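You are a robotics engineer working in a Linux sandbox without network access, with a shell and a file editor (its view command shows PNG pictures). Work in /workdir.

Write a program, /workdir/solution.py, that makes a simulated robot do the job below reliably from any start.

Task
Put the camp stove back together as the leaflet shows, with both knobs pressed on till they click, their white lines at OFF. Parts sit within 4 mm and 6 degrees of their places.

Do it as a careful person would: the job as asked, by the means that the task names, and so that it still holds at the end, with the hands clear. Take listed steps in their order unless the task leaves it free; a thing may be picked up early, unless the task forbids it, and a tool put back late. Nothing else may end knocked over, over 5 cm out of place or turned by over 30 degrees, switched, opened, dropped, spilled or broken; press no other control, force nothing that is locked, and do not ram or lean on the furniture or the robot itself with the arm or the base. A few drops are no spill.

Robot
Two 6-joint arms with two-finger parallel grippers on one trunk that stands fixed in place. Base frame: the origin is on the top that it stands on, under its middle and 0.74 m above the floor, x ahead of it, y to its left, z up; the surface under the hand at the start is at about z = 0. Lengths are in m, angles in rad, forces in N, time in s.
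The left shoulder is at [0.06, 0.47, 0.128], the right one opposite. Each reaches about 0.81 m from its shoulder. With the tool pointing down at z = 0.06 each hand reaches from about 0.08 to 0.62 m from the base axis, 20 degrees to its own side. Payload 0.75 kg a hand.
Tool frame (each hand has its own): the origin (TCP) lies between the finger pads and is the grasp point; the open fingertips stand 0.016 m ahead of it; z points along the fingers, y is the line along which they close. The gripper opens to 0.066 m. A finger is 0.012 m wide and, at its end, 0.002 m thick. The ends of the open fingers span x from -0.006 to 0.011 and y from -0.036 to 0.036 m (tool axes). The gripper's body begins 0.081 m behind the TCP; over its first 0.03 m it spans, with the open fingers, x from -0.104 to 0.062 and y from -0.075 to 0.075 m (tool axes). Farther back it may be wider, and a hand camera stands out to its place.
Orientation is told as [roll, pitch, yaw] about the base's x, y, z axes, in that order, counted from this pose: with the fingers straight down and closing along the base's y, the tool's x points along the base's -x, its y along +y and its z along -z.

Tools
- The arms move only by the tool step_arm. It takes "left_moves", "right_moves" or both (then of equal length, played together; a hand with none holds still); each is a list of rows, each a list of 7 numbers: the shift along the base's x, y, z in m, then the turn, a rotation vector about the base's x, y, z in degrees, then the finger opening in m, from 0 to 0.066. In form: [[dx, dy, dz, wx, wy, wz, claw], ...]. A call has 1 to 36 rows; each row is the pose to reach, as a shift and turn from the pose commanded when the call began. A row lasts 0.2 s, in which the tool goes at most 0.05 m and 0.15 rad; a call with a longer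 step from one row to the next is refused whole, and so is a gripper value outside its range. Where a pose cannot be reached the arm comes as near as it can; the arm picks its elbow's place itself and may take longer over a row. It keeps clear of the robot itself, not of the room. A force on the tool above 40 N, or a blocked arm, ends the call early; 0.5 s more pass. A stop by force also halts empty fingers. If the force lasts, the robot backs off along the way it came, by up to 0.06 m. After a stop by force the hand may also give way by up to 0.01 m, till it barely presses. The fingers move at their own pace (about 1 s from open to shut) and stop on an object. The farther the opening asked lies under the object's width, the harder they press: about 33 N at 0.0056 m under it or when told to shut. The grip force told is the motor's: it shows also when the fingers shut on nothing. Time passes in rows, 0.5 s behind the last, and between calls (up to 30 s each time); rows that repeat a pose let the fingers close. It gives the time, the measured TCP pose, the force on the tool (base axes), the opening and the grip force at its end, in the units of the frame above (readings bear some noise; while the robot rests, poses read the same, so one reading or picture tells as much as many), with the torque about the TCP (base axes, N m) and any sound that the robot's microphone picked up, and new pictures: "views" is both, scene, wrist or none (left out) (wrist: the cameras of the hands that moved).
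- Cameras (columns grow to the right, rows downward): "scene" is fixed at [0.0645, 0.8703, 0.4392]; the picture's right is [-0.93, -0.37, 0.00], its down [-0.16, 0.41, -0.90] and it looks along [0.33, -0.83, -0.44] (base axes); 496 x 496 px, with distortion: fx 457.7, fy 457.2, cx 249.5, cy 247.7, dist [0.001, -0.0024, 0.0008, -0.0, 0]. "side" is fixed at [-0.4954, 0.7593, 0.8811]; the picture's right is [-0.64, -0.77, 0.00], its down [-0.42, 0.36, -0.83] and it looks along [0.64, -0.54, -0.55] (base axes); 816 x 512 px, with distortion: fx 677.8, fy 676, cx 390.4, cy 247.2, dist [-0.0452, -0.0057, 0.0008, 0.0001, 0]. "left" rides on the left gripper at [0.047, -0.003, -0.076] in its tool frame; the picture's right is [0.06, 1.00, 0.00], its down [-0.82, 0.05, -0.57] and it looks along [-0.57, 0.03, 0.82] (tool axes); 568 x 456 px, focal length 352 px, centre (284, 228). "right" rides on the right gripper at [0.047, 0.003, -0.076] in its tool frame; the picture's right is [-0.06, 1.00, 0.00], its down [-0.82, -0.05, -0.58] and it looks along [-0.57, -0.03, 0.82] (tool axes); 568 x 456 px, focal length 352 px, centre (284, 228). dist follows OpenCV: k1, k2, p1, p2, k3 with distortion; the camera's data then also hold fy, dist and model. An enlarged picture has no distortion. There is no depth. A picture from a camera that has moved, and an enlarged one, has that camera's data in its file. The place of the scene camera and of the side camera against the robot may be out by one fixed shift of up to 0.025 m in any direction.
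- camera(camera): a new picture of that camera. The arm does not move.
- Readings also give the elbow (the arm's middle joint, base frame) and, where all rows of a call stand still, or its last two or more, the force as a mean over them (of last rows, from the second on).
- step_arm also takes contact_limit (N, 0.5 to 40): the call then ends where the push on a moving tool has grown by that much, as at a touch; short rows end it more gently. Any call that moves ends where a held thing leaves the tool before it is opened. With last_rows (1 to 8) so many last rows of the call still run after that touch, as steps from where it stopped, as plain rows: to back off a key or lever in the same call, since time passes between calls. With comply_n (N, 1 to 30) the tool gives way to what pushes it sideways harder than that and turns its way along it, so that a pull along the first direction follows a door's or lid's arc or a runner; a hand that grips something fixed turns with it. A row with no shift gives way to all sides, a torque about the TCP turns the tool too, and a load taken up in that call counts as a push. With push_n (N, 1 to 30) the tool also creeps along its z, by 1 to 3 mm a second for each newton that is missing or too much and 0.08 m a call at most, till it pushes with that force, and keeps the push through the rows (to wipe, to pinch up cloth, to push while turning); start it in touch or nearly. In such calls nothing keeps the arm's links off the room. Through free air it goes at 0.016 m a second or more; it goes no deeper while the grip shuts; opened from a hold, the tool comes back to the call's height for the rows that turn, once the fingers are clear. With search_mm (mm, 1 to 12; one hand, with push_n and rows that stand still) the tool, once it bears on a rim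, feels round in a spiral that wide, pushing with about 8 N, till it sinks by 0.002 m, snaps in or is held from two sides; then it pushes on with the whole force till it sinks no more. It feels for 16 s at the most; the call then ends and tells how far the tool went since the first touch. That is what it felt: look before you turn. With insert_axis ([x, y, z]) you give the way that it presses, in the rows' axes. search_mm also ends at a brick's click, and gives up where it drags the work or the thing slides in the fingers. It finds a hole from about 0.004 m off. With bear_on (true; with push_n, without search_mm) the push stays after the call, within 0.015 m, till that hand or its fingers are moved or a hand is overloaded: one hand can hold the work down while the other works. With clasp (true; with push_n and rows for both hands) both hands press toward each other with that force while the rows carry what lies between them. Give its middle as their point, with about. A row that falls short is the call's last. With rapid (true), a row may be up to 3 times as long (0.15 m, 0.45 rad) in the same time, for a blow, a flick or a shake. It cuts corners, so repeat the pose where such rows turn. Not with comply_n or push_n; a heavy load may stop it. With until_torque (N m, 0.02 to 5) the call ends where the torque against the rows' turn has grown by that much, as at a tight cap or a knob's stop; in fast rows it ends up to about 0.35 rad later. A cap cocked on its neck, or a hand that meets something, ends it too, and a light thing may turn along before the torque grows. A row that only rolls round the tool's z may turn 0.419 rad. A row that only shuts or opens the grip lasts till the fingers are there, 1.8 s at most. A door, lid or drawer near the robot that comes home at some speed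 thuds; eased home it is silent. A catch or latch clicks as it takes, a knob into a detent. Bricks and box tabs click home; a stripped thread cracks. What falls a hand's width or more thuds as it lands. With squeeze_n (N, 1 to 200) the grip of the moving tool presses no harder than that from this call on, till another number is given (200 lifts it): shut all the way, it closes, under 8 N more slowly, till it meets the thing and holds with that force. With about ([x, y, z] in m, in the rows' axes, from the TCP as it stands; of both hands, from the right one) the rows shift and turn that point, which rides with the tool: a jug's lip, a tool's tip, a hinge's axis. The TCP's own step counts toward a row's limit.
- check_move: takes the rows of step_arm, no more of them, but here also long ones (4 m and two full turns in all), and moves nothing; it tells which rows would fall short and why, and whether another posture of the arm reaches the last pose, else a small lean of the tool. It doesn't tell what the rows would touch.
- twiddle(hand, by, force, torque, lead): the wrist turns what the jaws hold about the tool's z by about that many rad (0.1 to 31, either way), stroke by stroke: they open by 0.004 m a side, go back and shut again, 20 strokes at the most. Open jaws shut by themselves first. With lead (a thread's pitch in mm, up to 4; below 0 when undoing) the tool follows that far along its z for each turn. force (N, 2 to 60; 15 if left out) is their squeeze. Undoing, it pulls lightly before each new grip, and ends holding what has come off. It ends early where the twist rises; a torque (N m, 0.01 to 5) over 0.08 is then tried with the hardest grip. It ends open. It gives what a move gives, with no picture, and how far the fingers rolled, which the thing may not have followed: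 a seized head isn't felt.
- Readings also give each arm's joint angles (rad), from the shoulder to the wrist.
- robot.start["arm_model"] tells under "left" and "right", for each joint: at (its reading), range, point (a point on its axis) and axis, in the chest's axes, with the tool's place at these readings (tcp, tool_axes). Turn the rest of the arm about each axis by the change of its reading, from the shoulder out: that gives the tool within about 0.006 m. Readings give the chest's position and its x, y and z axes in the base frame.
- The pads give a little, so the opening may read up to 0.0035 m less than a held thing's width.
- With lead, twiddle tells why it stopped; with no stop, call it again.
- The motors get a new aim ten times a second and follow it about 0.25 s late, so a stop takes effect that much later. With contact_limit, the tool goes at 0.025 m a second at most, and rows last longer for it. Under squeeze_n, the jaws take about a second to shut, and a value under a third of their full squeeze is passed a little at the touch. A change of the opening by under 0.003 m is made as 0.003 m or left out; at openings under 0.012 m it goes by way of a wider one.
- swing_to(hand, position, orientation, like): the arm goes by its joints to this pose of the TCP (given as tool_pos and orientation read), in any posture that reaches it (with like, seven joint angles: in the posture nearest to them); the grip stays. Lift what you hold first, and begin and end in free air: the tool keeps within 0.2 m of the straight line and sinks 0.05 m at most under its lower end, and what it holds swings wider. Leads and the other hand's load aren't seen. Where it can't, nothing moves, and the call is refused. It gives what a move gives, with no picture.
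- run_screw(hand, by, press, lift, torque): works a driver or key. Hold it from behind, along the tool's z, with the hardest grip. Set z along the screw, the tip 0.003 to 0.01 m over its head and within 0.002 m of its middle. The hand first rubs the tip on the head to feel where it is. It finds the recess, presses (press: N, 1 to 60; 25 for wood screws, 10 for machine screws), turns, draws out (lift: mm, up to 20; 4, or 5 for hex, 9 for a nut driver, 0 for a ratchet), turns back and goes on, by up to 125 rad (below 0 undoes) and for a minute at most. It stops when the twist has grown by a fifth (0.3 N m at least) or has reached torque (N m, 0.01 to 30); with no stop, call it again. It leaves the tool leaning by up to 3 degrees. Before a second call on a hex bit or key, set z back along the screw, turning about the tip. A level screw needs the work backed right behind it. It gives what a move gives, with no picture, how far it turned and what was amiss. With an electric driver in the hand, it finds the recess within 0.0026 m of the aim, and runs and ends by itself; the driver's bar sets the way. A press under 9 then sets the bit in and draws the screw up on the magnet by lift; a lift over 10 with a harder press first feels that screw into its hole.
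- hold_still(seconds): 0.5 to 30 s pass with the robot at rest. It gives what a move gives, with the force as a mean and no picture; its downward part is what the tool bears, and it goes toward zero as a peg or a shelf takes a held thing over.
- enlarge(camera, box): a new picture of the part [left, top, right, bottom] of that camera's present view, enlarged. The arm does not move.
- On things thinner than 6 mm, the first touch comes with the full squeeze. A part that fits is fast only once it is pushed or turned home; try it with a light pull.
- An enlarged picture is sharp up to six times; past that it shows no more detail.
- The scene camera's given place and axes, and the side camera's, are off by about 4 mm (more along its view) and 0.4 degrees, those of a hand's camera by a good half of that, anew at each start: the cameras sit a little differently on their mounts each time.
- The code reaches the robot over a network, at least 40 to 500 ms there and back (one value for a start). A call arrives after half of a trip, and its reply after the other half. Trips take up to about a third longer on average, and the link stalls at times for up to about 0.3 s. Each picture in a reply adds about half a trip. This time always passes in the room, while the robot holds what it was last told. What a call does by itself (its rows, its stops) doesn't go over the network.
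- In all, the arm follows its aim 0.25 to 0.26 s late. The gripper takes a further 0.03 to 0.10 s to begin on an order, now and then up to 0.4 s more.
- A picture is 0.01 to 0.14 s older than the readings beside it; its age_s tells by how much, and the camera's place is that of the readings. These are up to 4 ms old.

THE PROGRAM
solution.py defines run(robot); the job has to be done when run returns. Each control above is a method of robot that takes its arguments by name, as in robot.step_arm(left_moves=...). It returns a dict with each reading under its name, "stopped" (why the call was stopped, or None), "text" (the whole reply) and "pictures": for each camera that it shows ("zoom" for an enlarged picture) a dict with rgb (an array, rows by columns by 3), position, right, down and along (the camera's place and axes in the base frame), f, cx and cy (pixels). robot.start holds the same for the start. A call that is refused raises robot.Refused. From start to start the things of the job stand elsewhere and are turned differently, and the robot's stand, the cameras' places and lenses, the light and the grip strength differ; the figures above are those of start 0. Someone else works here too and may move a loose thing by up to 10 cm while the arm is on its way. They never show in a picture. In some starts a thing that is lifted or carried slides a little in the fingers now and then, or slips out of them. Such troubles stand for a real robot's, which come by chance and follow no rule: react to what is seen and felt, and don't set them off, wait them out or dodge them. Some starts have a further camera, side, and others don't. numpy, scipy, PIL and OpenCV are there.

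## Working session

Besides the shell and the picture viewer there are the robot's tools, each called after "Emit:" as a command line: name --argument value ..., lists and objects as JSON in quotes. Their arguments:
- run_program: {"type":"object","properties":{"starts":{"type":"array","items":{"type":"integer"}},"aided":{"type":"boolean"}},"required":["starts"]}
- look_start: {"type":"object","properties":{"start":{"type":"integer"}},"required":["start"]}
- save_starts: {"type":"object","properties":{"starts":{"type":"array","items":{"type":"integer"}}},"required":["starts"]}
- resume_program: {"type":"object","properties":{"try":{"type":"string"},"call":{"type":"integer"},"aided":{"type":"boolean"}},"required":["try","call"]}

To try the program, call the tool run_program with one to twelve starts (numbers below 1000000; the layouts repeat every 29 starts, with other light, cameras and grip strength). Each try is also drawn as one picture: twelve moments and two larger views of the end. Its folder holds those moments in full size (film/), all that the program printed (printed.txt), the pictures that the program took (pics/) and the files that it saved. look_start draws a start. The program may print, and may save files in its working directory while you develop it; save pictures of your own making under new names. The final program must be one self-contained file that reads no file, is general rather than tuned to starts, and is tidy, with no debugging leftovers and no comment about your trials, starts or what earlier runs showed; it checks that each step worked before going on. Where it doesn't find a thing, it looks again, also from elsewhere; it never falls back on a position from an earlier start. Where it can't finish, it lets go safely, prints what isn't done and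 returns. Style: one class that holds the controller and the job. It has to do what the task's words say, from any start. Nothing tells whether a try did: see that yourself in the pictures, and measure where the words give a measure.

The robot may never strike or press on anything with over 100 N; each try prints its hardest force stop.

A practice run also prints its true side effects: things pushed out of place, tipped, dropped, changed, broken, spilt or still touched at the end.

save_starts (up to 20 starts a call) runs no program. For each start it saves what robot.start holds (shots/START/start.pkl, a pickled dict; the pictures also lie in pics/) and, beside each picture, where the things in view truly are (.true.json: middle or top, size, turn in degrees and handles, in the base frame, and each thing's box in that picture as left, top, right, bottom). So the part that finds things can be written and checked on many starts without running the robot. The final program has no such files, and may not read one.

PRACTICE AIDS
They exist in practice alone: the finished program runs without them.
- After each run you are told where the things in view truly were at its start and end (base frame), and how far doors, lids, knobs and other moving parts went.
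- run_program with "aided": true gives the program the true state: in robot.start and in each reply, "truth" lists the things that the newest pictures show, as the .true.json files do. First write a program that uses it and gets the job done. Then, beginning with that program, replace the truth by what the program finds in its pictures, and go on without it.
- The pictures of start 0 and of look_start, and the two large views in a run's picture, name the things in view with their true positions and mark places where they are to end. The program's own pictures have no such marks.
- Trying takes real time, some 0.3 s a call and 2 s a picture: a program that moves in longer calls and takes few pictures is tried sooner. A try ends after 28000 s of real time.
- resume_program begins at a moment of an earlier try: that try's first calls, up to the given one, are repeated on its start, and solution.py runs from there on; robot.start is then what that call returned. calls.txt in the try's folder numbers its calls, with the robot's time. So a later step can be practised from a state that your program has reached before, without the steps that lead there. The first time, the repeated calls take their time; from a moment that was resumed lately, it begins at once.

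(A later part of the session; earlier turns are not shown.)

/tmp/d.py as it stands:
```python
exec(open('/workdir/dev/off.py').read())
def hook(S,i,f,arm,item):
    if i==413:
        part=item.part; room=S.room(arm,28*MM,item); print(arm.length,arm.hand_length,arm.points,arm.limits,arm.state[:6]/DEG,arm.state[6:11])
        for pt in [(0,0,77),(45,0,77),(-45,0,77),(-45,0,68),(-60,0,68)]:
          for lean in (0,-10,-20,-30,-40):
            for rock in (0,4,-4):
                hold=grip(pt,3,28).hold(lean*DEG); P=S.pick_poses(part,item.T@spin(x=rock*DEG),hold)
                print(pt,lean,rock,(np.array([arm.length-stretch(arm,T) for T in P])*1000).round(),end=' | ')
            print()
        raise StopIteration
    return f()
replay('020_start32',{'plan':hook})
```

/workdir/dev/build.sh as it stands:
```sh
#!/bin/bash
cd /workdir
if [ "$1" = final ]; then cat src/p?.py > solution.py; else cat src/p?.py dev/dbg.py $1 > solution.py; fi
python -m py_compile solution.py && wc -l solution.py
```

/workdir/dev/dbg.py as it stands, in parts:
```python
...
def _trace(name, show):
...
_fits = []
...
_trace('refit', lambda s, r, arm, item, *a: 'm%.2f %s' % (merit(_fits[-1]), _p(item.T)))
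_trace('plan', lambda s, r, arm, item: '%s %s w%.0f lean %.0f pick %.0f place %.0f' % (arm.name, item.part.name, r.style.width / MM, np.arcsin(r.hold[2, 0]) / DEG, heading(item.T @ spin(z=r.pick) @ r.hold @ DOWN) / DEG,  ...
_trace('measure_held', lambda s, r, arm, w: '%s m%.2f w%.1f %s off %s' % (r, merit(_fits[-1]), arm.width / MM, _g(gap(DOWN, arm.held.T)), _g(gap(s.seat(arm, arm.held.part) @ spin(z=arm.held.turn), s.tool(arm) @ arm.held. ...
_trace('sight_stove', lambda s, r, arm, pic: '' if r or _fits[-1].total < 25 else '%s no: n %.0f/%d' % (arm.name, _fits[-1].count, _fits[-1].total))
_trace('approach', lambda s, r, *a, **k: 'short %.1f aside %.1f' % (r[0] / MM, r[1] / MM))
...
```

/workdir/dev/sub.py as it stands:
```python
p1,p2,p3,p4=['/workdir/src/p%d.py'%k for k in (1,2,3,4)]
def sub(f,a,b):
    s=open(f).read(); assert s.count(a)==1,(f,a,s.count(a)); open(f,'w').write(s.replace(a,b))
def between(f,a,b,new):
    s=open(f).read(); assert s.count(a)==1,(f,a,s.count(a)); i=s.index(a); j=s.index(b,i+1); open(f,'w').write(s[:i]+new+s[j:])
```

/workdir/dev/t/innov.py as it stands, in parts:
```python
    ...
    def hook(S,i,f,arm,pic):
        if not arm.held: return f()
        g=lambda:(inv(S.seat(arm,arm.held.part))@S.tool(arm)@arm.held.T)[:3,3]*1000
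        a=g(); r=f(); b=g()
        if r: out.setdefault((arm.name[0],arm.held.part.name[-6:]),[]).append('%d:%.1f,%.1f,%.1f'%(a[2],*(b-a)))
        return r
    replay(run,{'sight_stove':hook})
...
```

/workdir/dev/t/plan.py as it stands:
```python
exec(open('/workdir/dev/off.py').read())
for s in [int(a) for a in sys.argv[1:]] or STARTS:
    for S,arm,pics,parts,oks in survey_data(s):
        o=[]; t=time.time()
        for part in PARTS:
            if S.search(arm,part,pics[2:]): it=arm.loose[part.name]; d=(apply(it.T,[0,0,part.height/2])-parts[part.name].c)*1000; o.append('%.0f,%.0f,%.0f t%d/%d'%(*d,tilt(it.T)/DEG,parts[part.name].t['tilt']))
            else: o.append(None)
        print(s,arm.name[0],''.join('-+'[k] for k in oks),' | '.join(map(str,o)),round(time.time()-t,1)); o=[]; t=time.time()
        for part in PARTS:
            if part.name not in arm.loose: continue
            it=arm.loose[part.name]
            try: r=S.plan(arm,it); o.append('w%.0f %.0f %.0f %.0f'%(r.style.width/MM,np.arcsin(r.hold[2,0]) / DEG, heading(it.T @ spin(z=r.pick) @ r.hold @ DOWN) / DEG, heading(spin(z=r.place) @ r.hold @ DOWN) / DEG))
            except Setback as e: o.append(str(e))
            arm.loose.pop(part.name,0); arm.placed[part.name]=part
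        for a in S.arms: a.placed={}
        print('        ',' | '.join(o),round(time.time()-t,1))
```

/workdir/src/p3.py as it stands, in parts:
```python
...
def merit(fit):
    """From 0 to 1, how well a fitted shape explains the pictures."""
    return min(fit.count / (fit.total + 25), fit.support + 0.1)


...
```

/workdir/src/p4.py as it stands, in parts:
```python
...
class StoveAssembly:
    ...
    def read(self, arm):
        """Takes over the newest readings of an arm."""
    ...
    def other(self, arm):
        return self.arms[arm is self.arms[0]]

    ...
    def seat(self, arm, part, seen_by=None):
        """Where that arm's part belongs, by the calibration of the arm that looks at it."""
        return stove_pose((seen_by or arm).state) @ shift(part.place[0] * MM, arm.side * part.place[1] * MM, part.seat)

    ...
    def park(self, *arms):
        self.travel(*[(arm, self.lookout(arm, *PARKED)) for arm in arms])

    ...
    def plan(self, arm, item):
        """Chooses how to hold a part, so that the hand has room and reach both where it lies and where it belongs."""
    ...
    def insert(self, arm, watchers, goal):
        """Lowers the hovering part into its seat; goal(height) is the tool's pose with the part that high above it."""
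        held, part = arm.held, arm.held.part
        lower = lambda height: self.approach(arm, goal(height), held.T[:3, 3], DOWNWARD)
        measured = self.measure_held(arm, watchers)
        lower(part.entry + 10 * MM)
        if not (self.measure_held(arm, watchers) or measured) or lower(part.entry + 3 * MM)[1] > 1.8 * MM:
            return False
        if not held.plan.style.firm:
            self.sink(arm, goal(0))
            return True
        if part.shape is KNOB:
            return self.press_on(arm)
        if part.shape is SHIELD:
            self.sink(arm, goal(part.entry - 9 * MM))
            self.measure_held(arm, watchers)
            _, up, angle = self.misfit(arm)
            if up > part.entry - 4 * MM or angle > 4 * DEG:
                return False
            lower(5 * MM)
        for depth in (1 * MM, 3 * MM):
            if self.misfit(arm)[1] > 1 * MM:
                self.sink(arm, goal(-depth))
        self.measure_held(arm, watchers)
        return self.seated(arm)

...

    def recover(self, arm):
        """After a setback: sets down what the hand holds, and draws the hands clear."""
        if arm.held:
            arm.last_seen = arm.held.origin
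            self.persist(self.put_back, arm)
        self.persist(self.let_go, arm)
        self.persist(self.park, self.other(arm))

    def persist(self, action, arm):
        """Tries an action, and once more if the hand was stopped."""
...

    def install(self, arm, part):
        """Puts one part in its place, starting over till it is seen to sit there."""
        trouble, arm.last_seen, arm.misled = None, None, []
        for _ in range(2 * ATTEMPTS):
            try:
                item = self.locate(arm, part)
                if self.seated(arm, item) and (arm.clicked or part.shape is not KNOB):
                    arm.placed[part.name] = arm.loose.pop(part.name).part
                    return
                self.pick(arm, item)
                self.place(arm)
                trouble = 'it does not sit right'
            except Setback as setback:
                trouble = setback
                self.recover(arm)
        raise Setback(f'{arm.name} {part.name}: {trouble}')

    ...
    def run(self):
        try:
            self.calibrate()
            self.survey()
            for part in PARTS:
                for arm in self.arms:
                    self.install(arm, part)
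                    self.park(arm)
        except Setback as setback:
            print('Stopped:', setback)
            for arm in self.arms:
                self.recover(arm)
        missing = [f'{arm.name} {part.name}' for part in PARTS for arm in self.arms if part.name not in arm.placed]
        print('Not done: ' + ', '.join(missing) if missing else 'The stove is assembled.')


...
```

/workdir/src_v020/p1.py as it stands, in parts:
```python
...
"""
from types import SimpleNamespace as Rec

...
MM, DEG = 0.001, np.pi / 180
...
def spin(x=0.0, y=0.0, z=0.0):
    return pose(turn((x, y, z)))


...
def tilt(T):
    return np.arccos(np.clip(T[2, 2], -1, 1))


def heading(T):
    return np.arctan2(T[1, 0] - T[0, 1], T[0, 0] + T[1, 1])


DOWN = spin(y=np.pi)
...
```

```bash
cd /workdir && cat > /tmp/ed.py <<'E'
exec(open('/workdir/dev/sub.py').read())
between(p4,"    def recover(","    def install(",'''    def recover(self, arm):
        """After a setback: sets down what the hand holds, and draws the hands clear. Each gets a second try."""
        for action, one in [(self.put_back, arm), (self.let_go, arm), (self.park, self.other(arm))]:
            for _ in range(2):
                with suppress(Setback):
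                    action(one)
                    break

''')
sub(p4,"""        held, part = arm.held, arm.held.part
        grasp = held.origin @ held.plan.hold
""","""        if not arm.held:
            return
        held, part = arm.held, arm.held.part
        grasp, arm.last_seen = held.origin @ held.plan.hold, held.origin
""")
sub(p4,"""                    arm.placed[part.name] = arm.loose.pop(part.name).part
                    return
""","""                    arm.placed[part.name] = arm.loose.pop(part.name).part
                    with suppress(Setback):
                        self.park(arm)
                    return
""")
sub(p4,"""                    self.install(arm, part)
                    self.park(arm)
""","""                    self.install(arm, part)
""")
sub(p1,"from types import","from contextlib import suppress\nfrom types import")
d='/workdir/dev/dbg.py'
sub(d,"heading(item.T @ spin(z=r.pick) @ r.hold @ DOWN) / DEG, heading(spin(z=r.place) @ r.hold @ DOWN) / DEG))","heading(item.T @ r.stance @ r.hold @ DOWN) / DEG, heading(r.target @ r.hold @ DOWN) / DEG) + ' ROCK' * int(tilt(r.stance) > .01))")
sub(d,"s.seat(arm, arm.held.part) @ spin(z=arm.held.turn)","s.seat(arm, arm.held.part) @ arm.held.plan.target")
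sub(d,"'%s m%.2f w%.1f %s off %s' % (r, merit(_fits[-1]),","'%s seen%s m%.2f w%.1f %s off %s' % (r, ''.join(_seen[-len(w):]), merit(_fits[-1]),")
sub(d,"_trace('sight_stove', lambda s, r, arm, pic: '' if r or","_seen = []\n_trace('sight_stove', lambda s, r, arm, pic: '' if _seen.append('-+'[int(r)]) or r or")
sub('/workdir/dev/t/plan.py',"heading(it.T @ spin(z=r.pick) @ r.hold @ DOWN) / DEG, heading(spin(z=r.place) @ r.hold @ DOWN) / DEG))","heading(it.T @ r.stance @ r.hold @ DOWN) / DEG, heading(r.target @ r.hold @ DOWN) / DEG)+' ROCK'*int(tilt(r.stance)>.01))")
E
python /tmp/ed.py && dev/build.sh && (python dev/t/plan.py 2 4 5 6 7 9 > /tmp/p1.txt & python dev/t/plan.py 13 15 18 22 25 28 > /tmp/p2.txt; wait; cat /tmp/p1.txt /tmp/p2.txt | cut -c1-200)
```

```text
1456 solution.py
2 l ++++ 2,7,1 t1/0 | 4,12,-3 t4/0 | 6,8,-0 t1/0 | 15,8,-2 t8/5 | 3,-7,-2 t0/0 | 17,4,-4 t8/0 | -5,-5,12 t3/0 2.2
         w4 -0 -30 -30 | w48 10 -46 60 | w54 -10 -30 -45 | w57 -10 1 -45 | w6 -10 0 -90 | w11 -0 -1 0 | w3 -10 -91 0 0.5
2 r ++++ -1,0,-0 t0/0 | -1,-0,-2 t1/0 | -2,0,0 t0/0 | -1,-0,-1 t6/5 | -1,0,-1 t0/0 | -1,1,1 t8/0 | 1,-0,-3 t0/0 1.3
         w4 -0 14 45 | w48 10 68 45 | w54 -0 0 45 | w57 -0 43 45 | w6 -0 1 0 | w11 -0 -88 0 | w3 -0 91 0 0.6
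4 l ++++ -1,-0,0 t0/0 | 1,0,1 t3/0 | -0,-0,-1 t3/0 | -0,-0,-2 t5/0 | -1,0,-0 t0/0 | -1,0,0 t1/0 | -2,-0,2 t1/0 1.0
         w4 -0 -15 -45 | w48 10 -1 -30 | w54 -0 3 -45 | w57 -0 -49 -45 | w6 -0 9 -90 | w11 -0 4 0 | w3 -10 -81 0 0.4
4 r ++++ -1,0,-3 t0/0 | -1,-0,-2 t9/12 | -1,-0,-3 t0/0 | -0,0,-3 t0/0 | -1,0,-3 t0/0 | 1,0,-4 t2/0 | -1,0,-2 t0/0 1.1
         w4 -0 31 45 | w48 10 2 -15 | w54 -0 -2 45 | w57 -0 53 45 | w6 -10 -2 90 | w36 -10 -11 -150 | w3 -0 88 0 ROCK 1.1
5 l +++- -2,0,1 t0/0 | -1,-0,-1 t3/0 | -2,-0,-2 t1/0 | -1,0,-1 t2/0 | -1,0,-1 t0/0 | -1,1,-3 t0/0 | -6,2,5 t1/0 1.1
         w4 -0 -16 -45 | w48 -0 -14 -45 | w54 -0 -14 -45 | w57 -0 -45 -45 | w6 -10 1 -90 | w11 -0 -39 0 | w3 -10 -89 0 ROCK 0.3
5 r ++++ -1,-0,-1 t0/0 | -0,1,3 t2/15 | -1,-1,-2 t0/0 | -0,-0,-3 t2/0 | -1,-0,-3 t0/0 | 3,-1,-6 t13/19 | 1,-0,-5 t0/0 1.3
         w4 -0 14 45 | w48 -0 0 45 | w54 -0 -12 45 | w57 -0 67 45 | w6 -0 0 0 | w36 -20 -84 90 | w3 -0 90 0 ROCK 1.0
6 l ++++ -1,0,-1 t0/0 | -1,-0,-1 t1/0 | 3,0,-8 t19/0 | -1,-1,-2 t1/0 | -0,-1,-2 t0/0 | -2,-1,1 t1/0 | -2,-1,1 t1/0 1.2
         w4 -0 -18 -45 | w48 20 -40 15 | w54 -0 2 -45 | w57 -0 -57 -45 | w6 -0 2 -90 | w11 -0 2 0 | w3 -0 -87 0 ROCK 0.6
6 r ++++ -1,-0,-3 t0/0 | -1,-0,-3 t2/0 | -1,-0,-2 t1/0 | -1,-0,-5 t17/21 | -1,0,-2 t0/0 | -0,0,-2 t0/0 | 0,1,-4 t0/0 1.3
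         w4 -0 46 60 | w48 -0 47 45 | w54 -0 6 45 | w57 10 60 -15 | w6 -10 -0 90 | w11 -0 59 180 | w3 -10 89 0 0.5
7 l ++++ -1,-0,-2 t1/0 | -0,-1,3 t2/0 | -0,-0,-3 t0/0 | -1,-0,-1 t1/0 | -0,-0,-1 t0/0 | -1,-0,0 t1/0 | -1,-0,1 t1/0 1.1
         w4 -0 -30 -45 | w48 -0 -59 -60 | w54 -0 -13 -60 | w57 -0 -65 -45 | w6 -10 2 -90 | w11 -0 -17 180 | w3 -0 -88 0 0.3
7 r ++++ -2,-1,-0 t1/0 | -3,1,-1 t1/0 | -3,-3,-2 t12/3 | -1,-2,-4 t9/0 | -1,-1,-4 t0/0 | -2,-0,-3 t2/0 | -4,0,0 t0/0 1.1
         w4 -0 30 60 | w48 10 47 45 | w54 -0 -44 45 | w57 -0 -75 45 | w6 -0 2 90 | w11 -10 43 180 | w3 -0 -88 0 0.6
9 l +++- -1,-0,-2 t2/0 | -1,1,-3 t9/14 | 1,-0,-3 t2/0 | 1,1,-4 t0/0 | -0,-0,-3 t0/0 | -0,0,-3 t2/0 | -3,1,3 t1/0 1.1
         w4 -0 -31 -45 | w48 30 -9 45 | w54 -0 -16 -45 | w57 -0 -56 -45 | w6 -10 1 -90 | w11 10 128 0 | w3 -0 -89 0 0.8
9 r ++++ -2,-0,1 t0/0 | -1,0,-1 t1/0 | -1,-0,-3 t0/0 | -1,-0,-4 t6/0 | -1,-0,-2 t0/0 | -5,4,1 t20/23 | -5,1,3 t1/0 1.3
         w4 -0 13 30 | w48 -0 44 45 | w54 -0 -0 45 | w57 10 -35 45 | w6 -0 2 0 | w11 -0 20 180 | w3 -10 92 0 0.7
13 l +++- -0,-0,0 t2/0 | 2,-2,-3 t6/19 | 2,-3,-3 t10/0 | 1,-2,-4 t7/0 | 0,-1,-0 t0/0 | 0,-2,2 t3/0 | 8,-3,-11 t1/0 1.4
         w4 -0 -53 -60 | w48 -0 -15 -45 | w54 -0 -14 -45 | w57 -0 -45 -45 | w6 -10 4 -90 | w11 -10 53 180 | w3 -10 -85 0 ROCK 0.6
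13 r ++++ -2,-1,-2 t2/0 | -0,0,1 t0/15 | -1,-1,-2 t0/0 | -1,0,-3 t14/22 | -1,-0,-3 t0/0 | -1,-0,-2 t1/0 | 0,-0,-5 t1/0 1.1
         w4 -0 39 45 | w48 -0 -4 45 | w54 -0 2 45 | w57 10 62 45 | w6 -0 -0 0 | w36 -0 16 120 | w3 -10 89 0 1.1
15 l +++- -1,0,-2 t2/0 | -3,2,-2 t6/12 | -3,-0,-3 t15/0 | -3,2,-4 t1/0 | -4,1,-1 t2/0 | -2,2,-5 t0/0 | -1,1,-7 t0/0 1.7
         w4 -0 -60 -90 | w48 -10 -44 -60 | w54 -10 -2 -60 | w57 -10 -48 -45 | w6 -20 -0 -90 | w11 10 107 0 | w3 -10 -91 0 ROCK 1.0
15 r ++++ -2,-1,0 t0/0 | -1,1,-2 t3/0 | -1,0,-1 t1/0 | -1,2,0 t15/21 | -0,-0,0 t0/0 | 2,-1,-2 t16/24 | -1,-0,1 t0/0 1.3
         w4 -0 -0 30 | w48 -0 -16 45 | w54 -0 -14 45 | w57 10 63 45 | w6 -0 -3 0 | w11 10 91 180 | w3 -0 86 0 ROCK 0.6
18 l +++- -1,-0,-3 t1/0 | -3,1,5 t12/0 | -1,1,1 t2/3 | -1,0,2 t2/0 | -1,-0,-0 t0/0 | 1,-0,1 t2/0 | 2,-0,-5 t0/0 1.3
         w4 -0 -30 -45 | w48 -0 -62 -45 | w54 -0 -20 -45 | w57 -10 -43 -45 | w6 -10 3 -90 | w11 -0 2 0 | w3 -20 -87 0 0.4
18 r ++++ -1,1,-1 t1/0 | -2,-0,-2 t7/0 | -1,0,-2 t22/22 | -1,-1,-4 t6/0 | -1,-0,-3 t0/0 | -2,0,-2 t0/0 | -2,0,-3 t0/0 1.1
         w4 -0 1 30 | w48 -0 55 45 | w54 20 50 90 | w57 -0 -54 45 | w6 -0 -5 0 | w11 -0 15 180 | w3 -10 85 0 ROCK 0.8
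22 l +++- -1,-1,-1 t0/0 | -1,0,-2 t1/0 | -2,1,-4 t5/0 | -1,1,-5 t0/0 | -0,-1,-3 t1/0 | -2,1,-4 t4/0 | -7,2,5 t1/0 1.1
         w4 -0 -45 -60 | w48 20 -45 -135 | w54 -0 -11 -45 | w57 -0 -64 -45 | w6 -10 2 -90 | w11 -0 2 0 | w3 -10 -88 0 0.6
22 r +++- -1,-1,1 t0/0 | -2,1,7 t2/0 | -3,-5,-2 t1/0 | -4,-5,-4 t6/0 | -3,-5,-4 t0/0 | -7,-2,-2 t14/25 | -14,-5,9 t2/0 1.5
         w4 -0 30 45 | w48 -0 54 45 | w54 -0 -2 45 | w57 10 -51 45 | w6 -0 3 0 | w11 -0 24 0 | w3 -0 92 0 0.3
25 l ++++ -2,0,-2 t1/0 | -2,1,-2 t0/0 | -2,1,-2 t2/0 | -2,-0,-2 t1/0 | -1,-0,-4 t0/0 | -2,-0,-0 t0/0 | -3,0,2 t1/0 1.2
         w4 -0 -45 -60 | w48 10 -44 -45 | w54 -0 -3 -45 | w57 -0 -40 -45 | w6 -0 8 -90 | w11 -0 1 0 | w3 -10 -87 0 0.4
25 r +++- -2,-0,-0 t1/0 | -2,-1,-1 t10/11 | -1,-1,-1 t3/3 | -2,-2,-1 t0/0 | -1,-1,-2 t0/0 | -2,-0,-4 t10/17 | -1,-1,-3 t0/0 1.3
         w4 -0 15 45 | w48 10 -0 -15 | w54 -0 10 45 | w57 -0 48 45 | w6 -10 -1 90 | w11 -20 -54 0 | w3 -0 90 0 ROCK 0.7
28 l ++++ -1,-1,-3 t3/0 | -3,1,-5 t1/0 | -1,-0,-3 t5/0 | -0,0,-7 t1/0 | -0,-1,-2 t0/0 | -0,0,-3 t3/0 | -10,0,16 t3/0 1.5
         w4 -0 -15 -45 | w48 10 15 -45 | w54 -0 -3 -45 | w57 -0 -62 -45 | w6 -0 -4 -90 | w11 20 -153 0 | w3 -0 -95 0 1.3
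28 r ++++ -1,-0,-1 t1/0 | -1,-0,0 t2/0 | -1,-0,-0 t0/0 | -1,-1,-2 t5/5 | -1,-0,-1 t0/0 | 1,-1,-4 t19/19 | -0,-0,-3 t0/0 1.2
         w4 -0 30 45 | w48 10 11 45 | w54 -0 4 45 | w57 -0 33 45 | w6 -0 -0 90 | w36 10 94 -90 | w3 -0 89 0 1.2
```

Emit:
run_program --starts '[37,57,34,38,42,44,47,48,50,51,52,53]'

```text
start 37: the program ran to its end; ended at 733 s after 554 calls; force stops 10, the hardest at 42 N; side effects: none; picture: runs/021_start37/film.png
truly, at the start (base frame, m): steel drip ring middle [0.287, 0.349, 0.017], turned -113.0 degrees; grey burner base middle [0.226, 0.492, 0.018], turned -54.0 degrees; brass flame ring middle [0.337, 0.474, 0.019], turned -86.0 degrees; black burner disc middle [0.417, 0.48, 0.018], turned -86.0 degrees; black pan support middle [0.482, 0.354, 0.042], turned -86.0 degrees; green wind shield middle [0.59, 0.403, 0.056], turned 4.0 degrees; steel drip ring middle [0.314, -0.309, 0.017], turned -90.0 degrees; grey burner base middle [0.171, -0.262, 0.01], turned 61.0 degrees; brass flame ring middle [0.239, -0.483, 0.014], turned 165.0 degrees; black burner disc middle [0.429, -0.444, 0.018], turned -90.0 degrees; black pan support middle [0.484, -0.314, 0.042], turned -90.0 degrees; green wind shield middle [0.596, -0.354, 0.056], turned 0.0 degrees; red gas knob middle [0.497, 0.486, 0.021], turned -86.0 degrees; red gas knob middle [0.549, -0.467, 0.021], turned -40.0 degrees; green camp stove middle [0.374, 0.011, 0.048], turned -90.0 degrees; left stove parts board middle [0.419, 0.39, 0.017], turned -86.0 degrees
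truly, at the end (base frame, m): steel drip ring middle [0.401, 0.109, 0.069], turned -147.0 degrees; grey burner base middle [0.402, 0.109, 0.08], turned -111.0 degrees; brass flame ring middle [0.401, 0.11, 0.092], turned -140.0 degrees; black burner disc middle [0.401, 0.11, 0.102], turned -79.0 degrees; black pan support middle [0.401, 0.11, 0.094], turned -180.0 degrees; green wind shield middle [0.59, 0.403, 0.056], turned 4.0 degrees; steel drip ring middle [0.401, -0.087, 0.069], turned -57.0 degrees; grey burner base middle [0.402, -0.087, 0.08], turned -10.0 degrees; brass flame ring middle [0.401, -0.088, 0.092], turned -102.0 degrees; black burner disc middle [0.4, -0.088, 0.102], turned -95.0 degrees; black pan support middle [0.433, -0.282, 0.066], turned -124.0 degrees; green wind shield middle [0.596, -0.354, 0.056], turned 0.0 degrees; red gas knob middle [0.497, 0.486, 0.021], turned -86.0 degrees; red gas knob middle [0.549, -0.467, 0.021], turned -41.0 degrees; left stove parts board middle [0.419, 0.39, 0.017], turned -86.0 degrees; right stove parts board middle [0.424, -0.353, 0.017], turned -90.0 degrees
Stopped: right pan support: stopped in row 5 (right hand): the force on the tool passed its limit at 40 N (the readings are from after the stop); the commanded pose is now the measured one
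Not done: right pan support, left knob, right knob, left wind shield, right wind shield

start 57: the program ran to its end; ended at 728 s after 505 calls; force stops 0; side effects: none; picture: runs/021_start57/film.png
truly, at the start (base frame, m): steel drip ring middle [0.235, 0.35, 0.017], turned -49.0 degrees; grey burner base middle [0.215, 0.484, 0.018], turned -167.0 degrees; brass flame ring middle [0.325, 0.481, 0.019], turned -95.0 degrees; black burner disc middle [0.404, 0.474, 0.018], turned -95.0 degrees; black pan support middle [0.448, 0.34, 0.042], turned -95.0 degrees; green wind shield middle [0.563, 0.37, 0.056], turned -5.0 degrees; steel drip ring middle [0.264, -0.309, 0.017], turned -90.0 degrees; grey burner base middle [0.219, -0.444, 0.018], turned -90.0 degrees; brass flame ring middle [0.299, -0.444, 0.019], turned -90.0 degrees; black burner disc middle [0.533, -0.492, 0.008], turned -80.0 degrees; black pan support middle [0.434, -0.314, 0.042], turned -90.0 degrees; green wind shield middle [0.546, -0.354, 0.056], turned 0.0 degrees; red gas knob middle [0.515, 0.446, 0.021], turned 116.0 degrees; red gas knob middle [0.468, -0.49, 0.018], turned 96.0 degrees; green camp stove middle [0.324, 0.011, 0.048], turned -90.0 degrees; stove leaflet middle [0.583, 0.013, 0.133], turned -92.0 degrees
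truly, at the end (base frame, m): steel drip ring middle [0.352, 0.11, 0.069], turned -78.0 degrees; grey burner base middle [0.352, 0.109, 0.08], turned 145.0 degrees; brass flame ring middle [0.352, 0.108, 0.092], turned -147.0 degrees; black burner disc middle [0.353, 0.108, 0.102], turned -76.0 degrees; black pan support middle [0.351, 0.109, 0.094], turned -180.0 degrees; green wind shield middle [0.344, 0.206, 0.108], turned 90.0 degrees; steel drip ring middle [0.352, -0.087, 0.069], turned -73.0 degrees; grey burner base middle [0.352, -0.087, 0.08], turned -46.0 degrees; brass flame ring middle [0.352, -0.088, 0.092], turned -38.0 degrees; black burner disc middle [0.351, -0.088, 0.102], turned -83.0 degrees; black pan support middle [0.352, -0.088, 0.094], turned 0.0 degrees; green wind shield middle [0.343, -0.183, 0.108], turned -90.0 degrees; red gas knob middle [0.229, 0.109, 0.073], turned -90.0 degrees; red gas knob middle [0.229, -0.087, 0.073], turned -90.0 degrees; right stove parts board middle [0.374, -0.354, 0.017], turned -90.0 degrees; left stove parts board middle [0.392, 0.385, 0.017], turned -95.0 degrees
The stove is assembled.

start 34: the program ran to its end; ended at 1115 s after 649 calls; force stops 1, the hardest at 62 N; side effects: none; picture: runs/021_start34/film.png
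truly, at the start (base frame, m): steel drip ring middle [0.339, 0.263, 0.017], turned 14.0 degrees; grey burner base middle [0.257, 0.397, 0.018], turned -143.0 degrees; brass flame ring middle [0.367, 0.413, 0.019], turned -89.0 degrees; black burner disc middle [0.447, 0.415, 0.018], turned -89.0 degrees; black pan support middle [0.505, 0.286, 0.042], turned -89.0 degrees; green wind shield middle [0.616, 0.329, 0.056], turned 1.0 degrees; steel drip ring middle [0.329, -0.359, 0.017], turned -89.0 degrees; grey burner base middle [0.242, -0.477, 0.015], turned -60.0 degrees; brass flame ring middle [0.366, -0.493, 0.019], turned -89.0 degrees; black burner disc middle [0.446, -0.492, 0.018], turned -89.0 degrees; black pan support middle [0.499, -0.361, 0.042], turned -89.0 degrees; green wind shield middle [0.612, -0.399, 0.056], turned 1.0 degrees; red gas knob middle [0.554, 0.437, 0.021], turned -130.0 degrees; red gas knob middle [0.518, -0.537, 0.018], turned 86.0 degrees; green camp stove middle [0.374, -0.039, 0.048], turned -90.0 degrees; stove leaflet middle [0.639, -0.039, 0.133], turned -90.0 degrees
truly, at the end (base frame, m): steel drip ring middle [0.401, 0.06, 0.069], turned 16.0 degrees; grey burner base middle [0.402, 0.059, 0.08], turned -177.0 degrees; brass flame ring middle [0.402, 0.059, 0.092], turned -114.0 degrees; black burner disc middle [0.402, 0.059, 0.102], turned -67.0 degrees; black pan support middle [0.466, 0.151, 0.098], turned 83.0 degrees; green wind shield middle [0.616, 0.329, 0.056], turned 1.0 degrees; steel drip ring middle [0.401, -0.137, 0.069], turned -57.0 degrees; grey burner base middle [0.403, -0.137, 0.08], turned -1.0 degrees; brass flame ring middle [0.403, -0.137, 0.092], turned -44.0 degrees; black burner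 disc middle [0.404, -0.136, 0.102], turned -108.0 degrees; black pan support middle [0.498, -0.361, 0.042], turned -89.0 degrees; green wind shield middle [0.61, -0.4, 0.056], turned 1.0 degrees; red gas knob middle [0.554, 0.438, 0.021], turned -130.0 degrees; red gas knob middle [0.518, -0.537, 0.018], turned 87.0 degrees; left stove parts board middle [0.444, 0.325, 0.017], turned -89.0 degrees; right stove parts board middle [0.438, -0.402, 0.017], turned -89.0 degrees
Stopped: left pan support: it is nowhere to be seen
Not done: left pan support, right pan support, left knob, right knob, left wind shield, right wind shield

start 38: the program ran to its end; ended at 886 s after 642 calls; force stops 0; side effects: none; picture: runs/021_start38/film.png
truly, at the start (base frame, m): steel drip ring middle [0.29, 0.282, 0.017], turned 168.0 degrees; grey burner base middle [0.208, 0.437, 0.015], turned -13.0 degrees; brass flame ring middle [0.335, 0.412, 0.019], turned -89.0 degrees; black burner disc middle [0.415, 0.413, 0.018], turned -89.0 degrees; black pan support middle [0.473, 0.284, 0.042], turned -89.0 degrees; green wind shield middle [0.584, 0.326, 0.056], turned 1.0 degrees; steel drip ring middle [0.327, -0.376, 0.017], turned -87.0 degrees; grey burner base middle [0.222, -0.381, 0.01], turned 83.0 degrees; brass flame ring middle [0.369, -0.509, 0.019], turned -87.0 degrees; black burner disc middle [0.449, -0.505, 0.018], turned -87.0 degrees; black pan support middle [0.497, -0.372, 0.042], turned -87.0 degrees; green wind shield middle [0.611, -0.407, 0.056], turned 3.0 degrees; red gas knob middle [0.518, 0.398, 0.021], turned 38.0 degrees; red gas knob middle [0.567, -0.541, 0.018], turned 53.0 degrees; green camp stove middle [0.374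, -0.039, 0.048], turned -90.0 degrees; left stove parts board middle [0.412, 0.323, 0.017], turned -89.0 degrees
truly, at the end (base frame, m): steel drip ring middle [0.402, 0.059, 0.069], turned 154.0 degrees; grey burner base middle [0.402, 0.059, 0.08], turned 39.0 degrees; brass flame ring middle [0.402, 0.06, 0.092], turned -126.0 degrees; black burner disc middle [0.401, 0.06, 0.102], turned -91.0 degrees; black pan support middle [0.402, 0.058, 0.094], turned -180.0 degrees; green wind shield middle [0.394, 0.155, 0.108], turned 90.0 degrees; steel drip ring middle [0.401, -0.137, 0.069], turned -78.0 degrees; grey burner base middle [0.402, -0.137, 0.08], turned 79.0 degrees; brass flame ring middle [0.402, -0.138, 0.092], turned -40.0 degrees; black burner disc middle [0.402, -0.137, 0.102], turned 32.0 degrees; black pan support middle [0.401, -0.137, 0.094], turned -90.0 degrees; green wind shield middle [0.394, -0.234, 0.108], turned -90.0 degrees; red gas knob middle [0.279, 0.059, 0.073], turned -89.0 degrees; red gas knob middle [0.279, -0.137, 0.073], turned -90.0 degrees; left stove parts board middle [0.412, 0.323, 0.017], turned -89.0 degrees; right stove parts board middle [0.436, -0.412, 0.017], turned -88.0 degrees
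The stove is assembled.

start 42: the program ran to its end; ended at 840 s after 584 calls; force stops 0; side effects: none; picture: runs/021_start42/film.png
truly, at the start (base frame, m): steel drip ring middle [0.258, 0.283, 0.017], turned -156.0 degrees; grey burner base middle [0.231, 0.427, 0.017], turned 116.0 degrees; brass flame ring middle [0.35, 0.427, 0.019], turned -86.0 degrees; black burner disc middle [0.43, 0.433, 0.018], turned -86.0 degrees; black pan support middle [0.494, 0.307, 0.042], turned -86.0 degrees; green wind shield middle [0.603, 0.355, 0.056], turned 4.0 degrees; steel drip ring middle [0.314, -0.359, 0.017], turned -90.0 degrees; grey burner base middle [0.226, -0.482, 0.016], turned -178.0 degrees; brass flame ring middle [0.349, -0.494, 0.019], turned -90.0 degrees; black burner disc middle [0.432, -0.54, 0.012], turned 132.0 degrees; black pan support middle [0.484, -0.364, 0.042], turned -90.0 degrees; green wind shield middle [0.596, -0.404, 0.056], turned 0.0 degrees; red gas knob middle [0.531, 0.429, 0.021], turned 143.0 degrees; red gas knob middle [0.551, -0.493, 0.021], turned 165.0 degrees; green camp stove middle [0.374, -0.039, 0.048], turned -90.0 degrees; left stove parts board middle [0.431, 0.343, 0.017], turned -86.0 degrees
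truly, at the end (base frame, m): steel drip ring middle [0.402, 0.06, 0.069], turned -168.0 degrees; grey burner base middle [0.402, 0.059, 0.08], turned 163.0 degrees; brass flame ring middle [0.401, 0.059, 0.092], turned -120.0 degrees; black burner disc middle [0.402, 0.059, 0.102], turned -128.0 degrees; black pan support middle [0.401, 0.06, 0.094], turned 180.0 degrees; green wind shield middle [0.395, 0.155, 0.108], turned 90.0 degrees; steel drip ring middle [0.401, -0.137, 0.069], turned -84.0 degrees; grey burner base middle [0.402, -0.137, 0.08], turned 177.0 degrees; brass flame ring middle [0.402, -0.137, 0.092], turned -38.0 degrees; black burner disc middle [0.403, -0.138, 0.102], turned 99.0 degrees; black pan support middle [0.401, -0.136, 0.094], turned -90.0 degrees; green wind shield middle [0.393, -0.233, 0.108], turned -90.0 degrees; red gas knob middle [0.279, 0.059, 0.073], turned -92.0 degrees; red gas knob middle [0.279, -0.137, 0.073], turned -89.0 degrees; right stove parts board middle [0.424, -0.404, 0.017], turned -90.0 degrees; left stove parts board middle [0.431, 0.343, 0.017], turned -86.0 degrees
The stove is assembled.

start 44: the program ran to its end; ended at 1401 s after 1119 calls; force stops 1, the hardest at 40 N; side effects: none; picture: runs/021_start44/film.png
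truly, at the start (base frame, m): steel drip ring middle [0.261, 0.244, 0.017], turned -16.0 degrees; grey burner base middle [0.213, 0.367, 0.014], turned -164.0 degrees; brass flame ring middle [0.345, 0.365, 0.019], turned -91.0 degrees; black burner disc middle [0.425, 0.364, 0.018], turned -91.0 degrees; black pan support middle [0.478, 0.233, 0.042], turned -91.0 degrees; green wind shield middle [0.59, 0.271, 0.056], turned -1.0 degrees; steel drip ring middle [0.335, -0.405, 0.017], turned -93.0 degrees; grey burner base middle [0.255, -0.517, 0.018], turned 127.0 degrees; brass flame ring middle [0.363, -0.542, 0.019], turned -93.0 degrees; black burner disc middle [0.437, -0.592, 0.012], turned 19.0 degrees; black pan support middle [0.504, -0.42, 0.042], turned -93.0 degrees; green wind shield middle [0.614, -0.465, 0.056], turned -3.0 degrees; red gas knob middle [0.554, 0.366, 0.021], turned 17.0 degrees; red gas knob middle [0.558, -0.594, 0.019], turned -167.0 degrees; green camp stove middle [0.374, -0.089, 0.048], turned -90.0 degrees; left stove parts board middle [0.418, 0.274, 0.017], turned -91.0 degrees
truly, at the end (base frame, m): steel drip ring middle [0.401, 0.009, 0.069], turned -44.0 degrees; grey burner base middle [0.402, 0.01, 0.08], turned -61.0 degrees; brass flame ring middle [0.401, 0.01, 0.092], turned -137.0 degrees; black burner disc middle [0.402, 0.009, 0.102], turned -83.0 degrees; black pan support middle [0.478, 0.233, 0.042], turned -91.0 degrees; green wind shield middle [0.59, 0.271, 0.056], turned -1.0 degrees; steel drip ring middle [0.401, -0.187, 0.069], turned -68.0 degrees; grey burner base middle [0.403, -0.186, 0.08], turned -176.0 degrees; brass flame ring middle [0.401, -0.188, 0.098], turned -74.0 degrees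; black burner disc middle [0.444, -0.594, 0.008], turned 9.0 degrees; black pan support middle [0.501, -0.418, 0.042], turned -94.0 degrees; green wind shield middle [0.61, -0.465, 0.056], turned -4.0 degrees; red gas knob middle [0.554, 0.366, 0.021], turned 17.0 degrees; red gas knob middle [0.554, -0.599, 0.017], turned -163.0 degrees; left stove parts board middle [0.418, 0.274, 0.017], turned -91.0 degrees; right stove parts board middle [0.439, -0.454, 0.017], turned -94.0 degrees
Stopped: right burner disc: it would not go into its seat
Not done: right burner disc, left pan support, right pan support, left knob, right knob, left wind shield, right wind shield

start 47: the program ran to its end; ended at 645 s after 439 calls; force stops 0; side effects: none; picture: runs/021_start47/film.png
truly, at the start (base frame, m): steel drip ring middle [0.314, 0.271, 0.017], turned -87.0 degrees; grey burner base middle [0.155, 0.33, 0.01], turned -144.0 degrees; brass flame ring middle [0.302, 0.392, 0.017], turned -57.0 degrees; black burner disc middle [0.42, 0.412, 0.018], turned -87.0 degrees; black pan support middle [0.483, 0.286, 0.042], turned -87.0 degrees; green wind shield middle [0.592, 0.332, 0.056], turned 3.0 degrees; steel drip ring middle [0.341, -0.367, 0.017], turned -95.0 degrees; grey burner base middle [0.14, -0.311, 0.01], turned -71.0 degrees; brass flame ring middle [0.294, -0.54, 0.015], turned -22.0 degrees; black burner disc middle [0.445, -0.511, 0.018], turned -95.0 degrees; black pan support middle [0.51, -0.386, 0.042], turned -95.0 degrees; green wind shield middle [0.619, -0.435, 0.056], turned -5.0 degrees; red gas knob middle [0.5, 0.417, 0.021], turned -87.0 degrees; red gas knob middle [0.552, -0.531, 0.021], turned 105.0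 degrees; green camp stove middle [0.374, -0.039, 0.048], turned -90.0 degrees; left stove parts board middle [0.421, 0.322, 0.017], turned -87.0 degrees
truly, at the end (base frame, m): steel drip ring middle [0.401, 0.059, 0.069], turned -101.0 degrees; grey burner base middle [0.401, 0.059, 0.08], turned -130.0 degrees; brass flame ring middle [0.401, 0.059, 0.092], turned -88.0 degrees; black burner disc middle [0.401, 0.06, 0.102], turned -89.0 degrees; black pan support middle [0.401, 0.059, 0.094], turned -180.0 degrees; green wind shield middle [0.395, 0.155, 0.108], turned 90.0 degrees; steel drip ring middle [0.401, -0.137, 0.069], turned -90.0 degrees; grey burner base middle [0.402, -0.137, 0.08], turned -100.0 degrees; brass flame ring middle [0.402, -0.137, 0.092], turned 12.0 degrees; black burner disc middle [0.401, -0.137, 0.102], turned -113.0 degrees; black pan support middle [0.402, -0.138, 0.094], turned -90.0 degrees; green wind shield middle [0.394, -0.231, 0.108], turned -90.0 degrees; red gas knob middle [0.279, 0.059, 0.073], turned -90.0 degrees; red gas knob middle [0.279, -0.137, 0.073], turned -89.0 degrees; left stove parts board middle [0.421, 0.322, 0.017], turned -87.0 degrees; right stove parts board middle [0.447, -0.421, 0.017], turned -95.0 degrees
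The stove is assembled.

start 48: the program ran to its end; ended at 701 s after 490 calls; force stops 0; side effects: none; picture: runs/021_start48/film.png
truly, at the start (base frame, m): steel drip ring middle [0.239, 0.266, 0.017], turned -98.0 degrees; grey burner base middle [0.266, 0.382, 0.018], turned -122.0 degrees; brass flame ring middle [0.349, 0.416, 0.019], turned -90.0 degrees; black burner disc middle [0.429, 0.416, 0.018], turned -90.0 degrees; black pan support middle [0.445, 0.267, 0.042], turned 9.0 degrees; green wind shield middle [0.596, 0.326, 0.056], turned 0.0 degrees; steel drip ring middle [0.316, -0.355, 0.017], turned -90.0 degrees; grey burner base middle [0.271, -0.49, 0.018], turned -90.0 degrees; brass flame ring middle [0.351, -0.49, 0.019], turned -90.0 degrees; black burner disc middle [0.431, -0.49, 0.018], turned -90.0 degrees; black pan support middle [0.486, -0.36, 0.042], turned -90.0 degrees; green wind shield middle [0.598, -0.4, 0.056], turned 0.0 degrees; red gas knob middle [0.527, 0.431, 0.021], turned -12.0 degrees; red gas knob middle [0.533, -0.515, 0.021], turned -52.0 degrees; green camp stove middle [0.374, -0.039, 0.048], turned -90.0 degrees; left stove parts board middle [0.424, 0.326, 0.017], turned -90.0 degrees
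truly, at the end (base frame, m): steel drip ring middle [0.402, 0.06, 0.069], turned -109.0 degrees; grey burner base middle [0.401, 0.059, 0.08], turned -148.0 degrees; brass flame ring middle [0.401, 0.059, 0.092], turned -136.0 degrees; black burner disc middle [0.4, 0.059, 0.102], turned -102.0 degrees; black pan support middle [0.402, 0.058, 0.094], turned -90.0 degrees; green wind shield middle [0.393, 0.156, 0.108], turned 90.0 degrees; steel drip ring middle [0.401, -0.137, 0.069], turned -72.0 degrees; grey burner base middle [0.402, -0.138, 0.08], turned -44.0 degrees; brass flame ring middle [0.403, -0.138, 0.092], turned -57.0 degrees; black burner disc middle [0.403, -0.138, 0.102], turned -49.0 degrees; black pan support middle [0.402, -0.138, 0.094], turned -90.0 degrees; green wind shield middle [0.393, -0.232, 0.108], turned -90.0 degrees; red gas knob middle [0.279, 0.059, 0.073], turned -90.0 degrees; red gas knob middle [0.279, -0.137, 0.073], turned -90.0 degrees; right stove parts board middle [0.426, -0.4, 0.017], turned -90.0 degrees; left stove parts board middle [0.424, 0.326, 0.017], turned -90.0 degrees
The stove is assembled.

start 50: the program ran to its end; ended at 781 s after 531 calls; force stops 0; side effects: none; picture: runs/021_start50/film.png
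truly, at the start (base frame, m): steel drip ring middle [0.294, 0.306, 0.017], turned 142.0 degrees; grey burner base middle [0.163, 0.362, 0.01], turned 64.0 degrees; brass flame ring middle [0.361, 0.427, 0.019], turned -92.0 degrees; black burner disc middle [0.441, 0.424, 0.018], turned -92.0 degrees; black pan support middle [0.491, 0.292, 0.042], turned -92.0 degrees; green wind shield middle [0.604, 0.327, 0.056], turned -2.0 degrees; steel drip ring middle [0.33, -0.358, 0.017], turned -96.0 degrees; grey burner base middle [0.115, -0.298, 0.01], turned -44.0 degrees; brass flame ring middle [0.35, -0.496, 0.019], turned -96.0 degrees; black burner disc middle [0.429, -0.505, 0.018], turned -96.0 degrees; black pan support middle [0.498, -0.382, 0.042], turned -96.0 degrees; green wind shield middle [0.605, -0.435, 0.056], turned -6.0 degrees; red gas knob middle [0.542, 0.401, 0.021], turned 47.0 degrees; red gas knob middle [0.501, -0.487, 0.021], turned 157.0 degrees; green camp stove middle [0.374, -0.039, 0.048], turned -90.0 degrees; left stove parts board middle [0.432, 0.334, 0.017], turned -92.0 degrees
truly, at the end (base frame, m): steel drip ring middle [0.402, 0.058, 0.069], turned 130.0 degrees; grey burner base middle [0.403, 0.059, 0.08], turned 139.0 degrees; brass flame ring middle [0.402, 0.059, 0.092], turned -140.0 degrees; black burner disc middle [0.402, 0.059, 0.102], turned -101.0 degrees; black pan support middle [0.402, 0.058, 0.094], turned -180.0 degrees; green wind shield middle [0.394, 0.157, 0.108], turned 90.0 degrees; steel drip ring middle [0.401, -0.136, 0.069], turned -81.0 degrees; grey burner base middle [0.402, -0.137, 0.08], turned -59.0 degrees; brass flame ring middle [0.402, -0.138, 0.092], turned -57.0 degrees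; black burner disc middle [0.402, -0.139, 0.102], turned -108.0 degrees; black pan support middle [0.401, -0.137, 0.094], turned -90.0 degrees; green wind shield middle [0.394, -0.232, 0.108], turned -90.0 degrees; red gas knob middle [0.279, 0.059, 0.073], turned -90.0 degrees; red gas knob middle [0.279, -0.137, 0.073], turned -89.0 degrees; left stove parts board middle [0.433, 0.334, 0.017], turned -92.0 degrees; right stove parts board middle [0.434, -0.415, 0.017], turned -96.0 degrees
The stove is assembled.

start 51: the program ran to its end; ended at 773 s after 590 calls; force stops 0; side effects: none; picture: runs/021_start51/film.png
truly, at the start (base frame, m): steel drip ring middle [0.325, 0.282, 0.017], turned -88.0 degrees; grey burner base middle [0.175, 0.38, 0.01], turned -161.0 degrees; brass flame ring middle [0.356, 0.418, 0.019], turned -88.0 degrees; black burner disc middle [0.435, 0.42, 0.018], turned -88.0 degrees; black pan support middle [0.494, 0.292, 0.042], turned -88.0 degrees; green wind shield middle [0.605, 0.335, 0.056], turned 2.0 degrees; steel drip ring middle [0.318, -0.367, 0.017], turned -86.0 degrees; grey burner base middle [0.17, -0.326, 0.01], turned 176.0 degrees; brass flame ring middle [0.363, -0.499, 0.019], turned -86.0 degrees; black burner disc middle [0.443, -0.494, 0.018], turned -86.0 degrees; black pan support middle [0.488, -0.36, 0.042], turned -86.0 degrees; green wind shield middle [0.603, -0.392, 0.056], turned 4.0 degrees; red gas knob middle [0.515, 0.422, 0.021], turned -88.0 degrees; red gas knob middle [0.538, -0.528, 0.019], turned -1.0 degrees; green camp stove middle [0.374, -0.039, 0.048], turned -90.0 degrees; stove leaflet middle [0.623, -0.04, 0.133], turned -91.0 degrees
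truly, at the end (base frame, m): steel drip ring middle [0.401, 0.059, 0.069], turned -111.0 degrees; grey burner base middle [0.402, 0.06, 0.08], turned 109.0 degrees; brass flame ring middle [0.402, 0.059, 0.092], turned -120.0 degrees; black burner disc middle [0.401, 0.059, 0.102], turned -87.0 degrees; black pan support middle [0.403, 0.059, 0.094], turned 180.0 degrees; green wind shield middle [0.395, 0.155, 0.108], turned 90.0 degrees; steel drip ring middle [0.401, -0.137, 0.069], turned -78.0 degrees; grey burner base middle [0.402, -0.137, 0.08], turned 160.0 degrees; brass flame ring middle [0.401, -0.137, 0.092], turned -29.0 degrees; black burner disc middle [0.401, -0.137, 0.102], turned 35.0 degrees; black pan support middle [0.401, -0.137, 0.094], turned -90.0 degrees; green wind shield middle [0.394, -0.231, 0.108], turned -90.0 degrees; red gas knob middle [0.279, 0.059, 0.073], turned -91.0 degrees; left stove parts board middle [0.433, 0.33, 0.017], turned -88.0 degrees; right stove parts board middle [0.431, -0.404, 0.017], turned -86.0 degrees; green camp stove middle [0.374, -0.039, 0.048], turned -90.0 degrees
The stove is assembled.

start 52: the program ran to its end; ended at 688 s after 478 calls; force stops 0; side effects: none; picture: runs/021_start52/film.png
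truly, at the start (base frame, m): steel drip ring middle [0.251, 0.288, 0.017], turned -159.0 degrees; grey burner base middle [0.205, 0.428, 0.01], turned 172.0 degrees; brass flame ring middle [0.365, 0.433, 0.019], turned -91.0 degrees; black burner disc middle [0.445, 0.431, 0.018], turned -91.0 degrees; black pan support middle [0.482, 0.28, 0.042], turned -92.0 degrees; green wind shield middle [0.611, 0.339, 0.056], turned -1.0 degrees; steel drip ring middle [0.327, -0.359, 0.017], turned -92.0 degrees; grey burner base middle [0.131, -0.291, 0.01], turned -50.0 degrees; brass flame ring middle [0.356, -0.495, 0.019], turned -92.0 degrees; black burner disc middle [0.436, -0.498, 0.018], turned -92.0 degrees; black pan support middle [0.497, -0.371, 0.042], turned -92.0 degrees; green wind shield middle [0.607, -0.415, 0.056], turned -2.0 degrees; red gas knob middle [0.525, 0.43, 0.021], turned -91.0 degrees; red gas knob middle [0.512, -0.487, 0.021], turned -169.0 degrees; green camp stove middle [0.374, -0.039, 0.048], turned -90.0 degrees; left stove parts board middle [0.439, 0.342, 0.017], turned -91.0 degrees
truly, at the end (base frame, m): steel drip ring middle [0.403, 0.059, 0.069], turned -169.0 degrees; grey burner base middle [0.402, 0.059, 0.08], turned -145.0 degrees; brass flame ring middle [0.402, 0.06, 0.092], turned -126.0 degrees; black burner disc middle [0.401, 0.059, 0.102], turned -122.0 degrees; black pan support middle [0.401, 0.06, 0.094], turned 180.0 degrees; green wind shield middle [0.393, 0.155, 0.108], turned 90.0 degrees; steel drip ring middle [0.402, -0.138, 0.069], turned -78.0 degrees; grey burner base middle [0.402, -0.137, 0.08], turned -79.0 degrees; brass flame ring middle [0.401, -0.137, 0.092], turned -45.0 degrees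; black burner disc middle [0.401, -0.137, 0.102], turned -111.0 degrees; black pan support middle [0.402, -0.138, 0.094], turned -90.0 degrees; green wind shield middle [0.394, -0.234, 0.108], turned -90.0 degrees; red gas knob middle [0.279, 0.059, 0.073], turned -90.0 degrees; red gas knob middle [0.279, -0.137, 0.073], turned -90.0 degrees; left stove parts board middle [0.439, 0.342, 0.017], turned -91.0 degrees; right stove parts board middle [0.435, -0.408, 0.017], turned -92.0 degrees
The stove is assembled.

start 53: the program ran to its end; ended at 721 s after 456 calls; force stops 0; side effects: none; picture: runs/021_start53/film.png
truly, at the start (base frame, m): steel drip ring middle [0.34, 0.29, 0.017], turned -85.0 degrees; grey burner base middle [0.171, 0.321, 0.01], turned -136.0 degrees; brass flame ring middle [0.364, 0.428, 0.019], turned -85.0 degrees; black burner disc middle [0.444, 0.434, 0.018], turned -85.0 degrees; black pan support middle [0.509, 0.309, 0.042], turned -85.0 degrees; green wind shield middle [0.618, 0.358, 0.056], turned 5.0 degrees; steel drip ring middle [0.348, -0.368, 0.017], turned -99.0 degrees; grey burner base middle [0.283, -0.495, 0.018], turned -99.0 degrees; brass flame ring middle [0.363, -0.507, 0.019], turned -99.0 degrees; black burner disc middle [0.442, -0.519, 0.018], turned -99.0 degrees; black pan support middle [0.515, -0.398, 0.042], turned -99.0 degrees; green wind shield middle [0.62, -0.454, 0.056], turned -9.0 degrees; red gas knob middle [0.521, 0.43, 0.021], turned 165.0 degrees; red gas knob middle [0.514, -0.509, 0.021], turned -88.0 degrees; green camp stove middle [0.374, -0.039, 0.048], turned -90.0 degrees; stove leaflet middle [0.621, -0.023, 0.133], turned -90.0 degrees
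truly, at the end (base frame, m): steel drip ring middle [0.401, 0.059, 0.069], turned -95.0 degrees; grey burner base middle [0.402, 0.059, 0.08], turned -114.0 degrees; brass flame ring middle [0.401, 0.059, 0.092], turned -123.0 degrees; black burner disc middle [0.401, 0.06, 0.102], turned -79.0 degrees; black pan support middle [0.403, 0.059, 0.094], turned 180.0 degrees; green wind shield middle [0.393, 0.156, 0.108], turned 90.0 degrees; steel drip ring middle [0.402, -0.138, 0.069], turned -74.0 degrees; grey burner base middle [0.401, -0.137, 0.08], turned -41.0 degrees; brass flame ring middle [0.402, -0.138, 0.092], turned -42.0 degrees; black burner disc middle [0.401, -0.138, 0.102], turned -99.0 degrees; black pan support middle [0.401, -0.136, 0.094], turned -90.0 degrees; green wind shield middle [0.393, -0.233, 0.108], turned -90.0 degrees; red gas knob middle [0.279, 0.059, 0.073], turned -90.0 degrees; red gas knob middle [0.279, -0.137, 0.073], turned -89.0 degrees; left stove parts board middle [0.446, 0.344, 0.017], turned -85.0 degrees; right stove parts board middle [0.45, -0.429, 0.017], turned -99.0 degrees
The stove is assembled.
```

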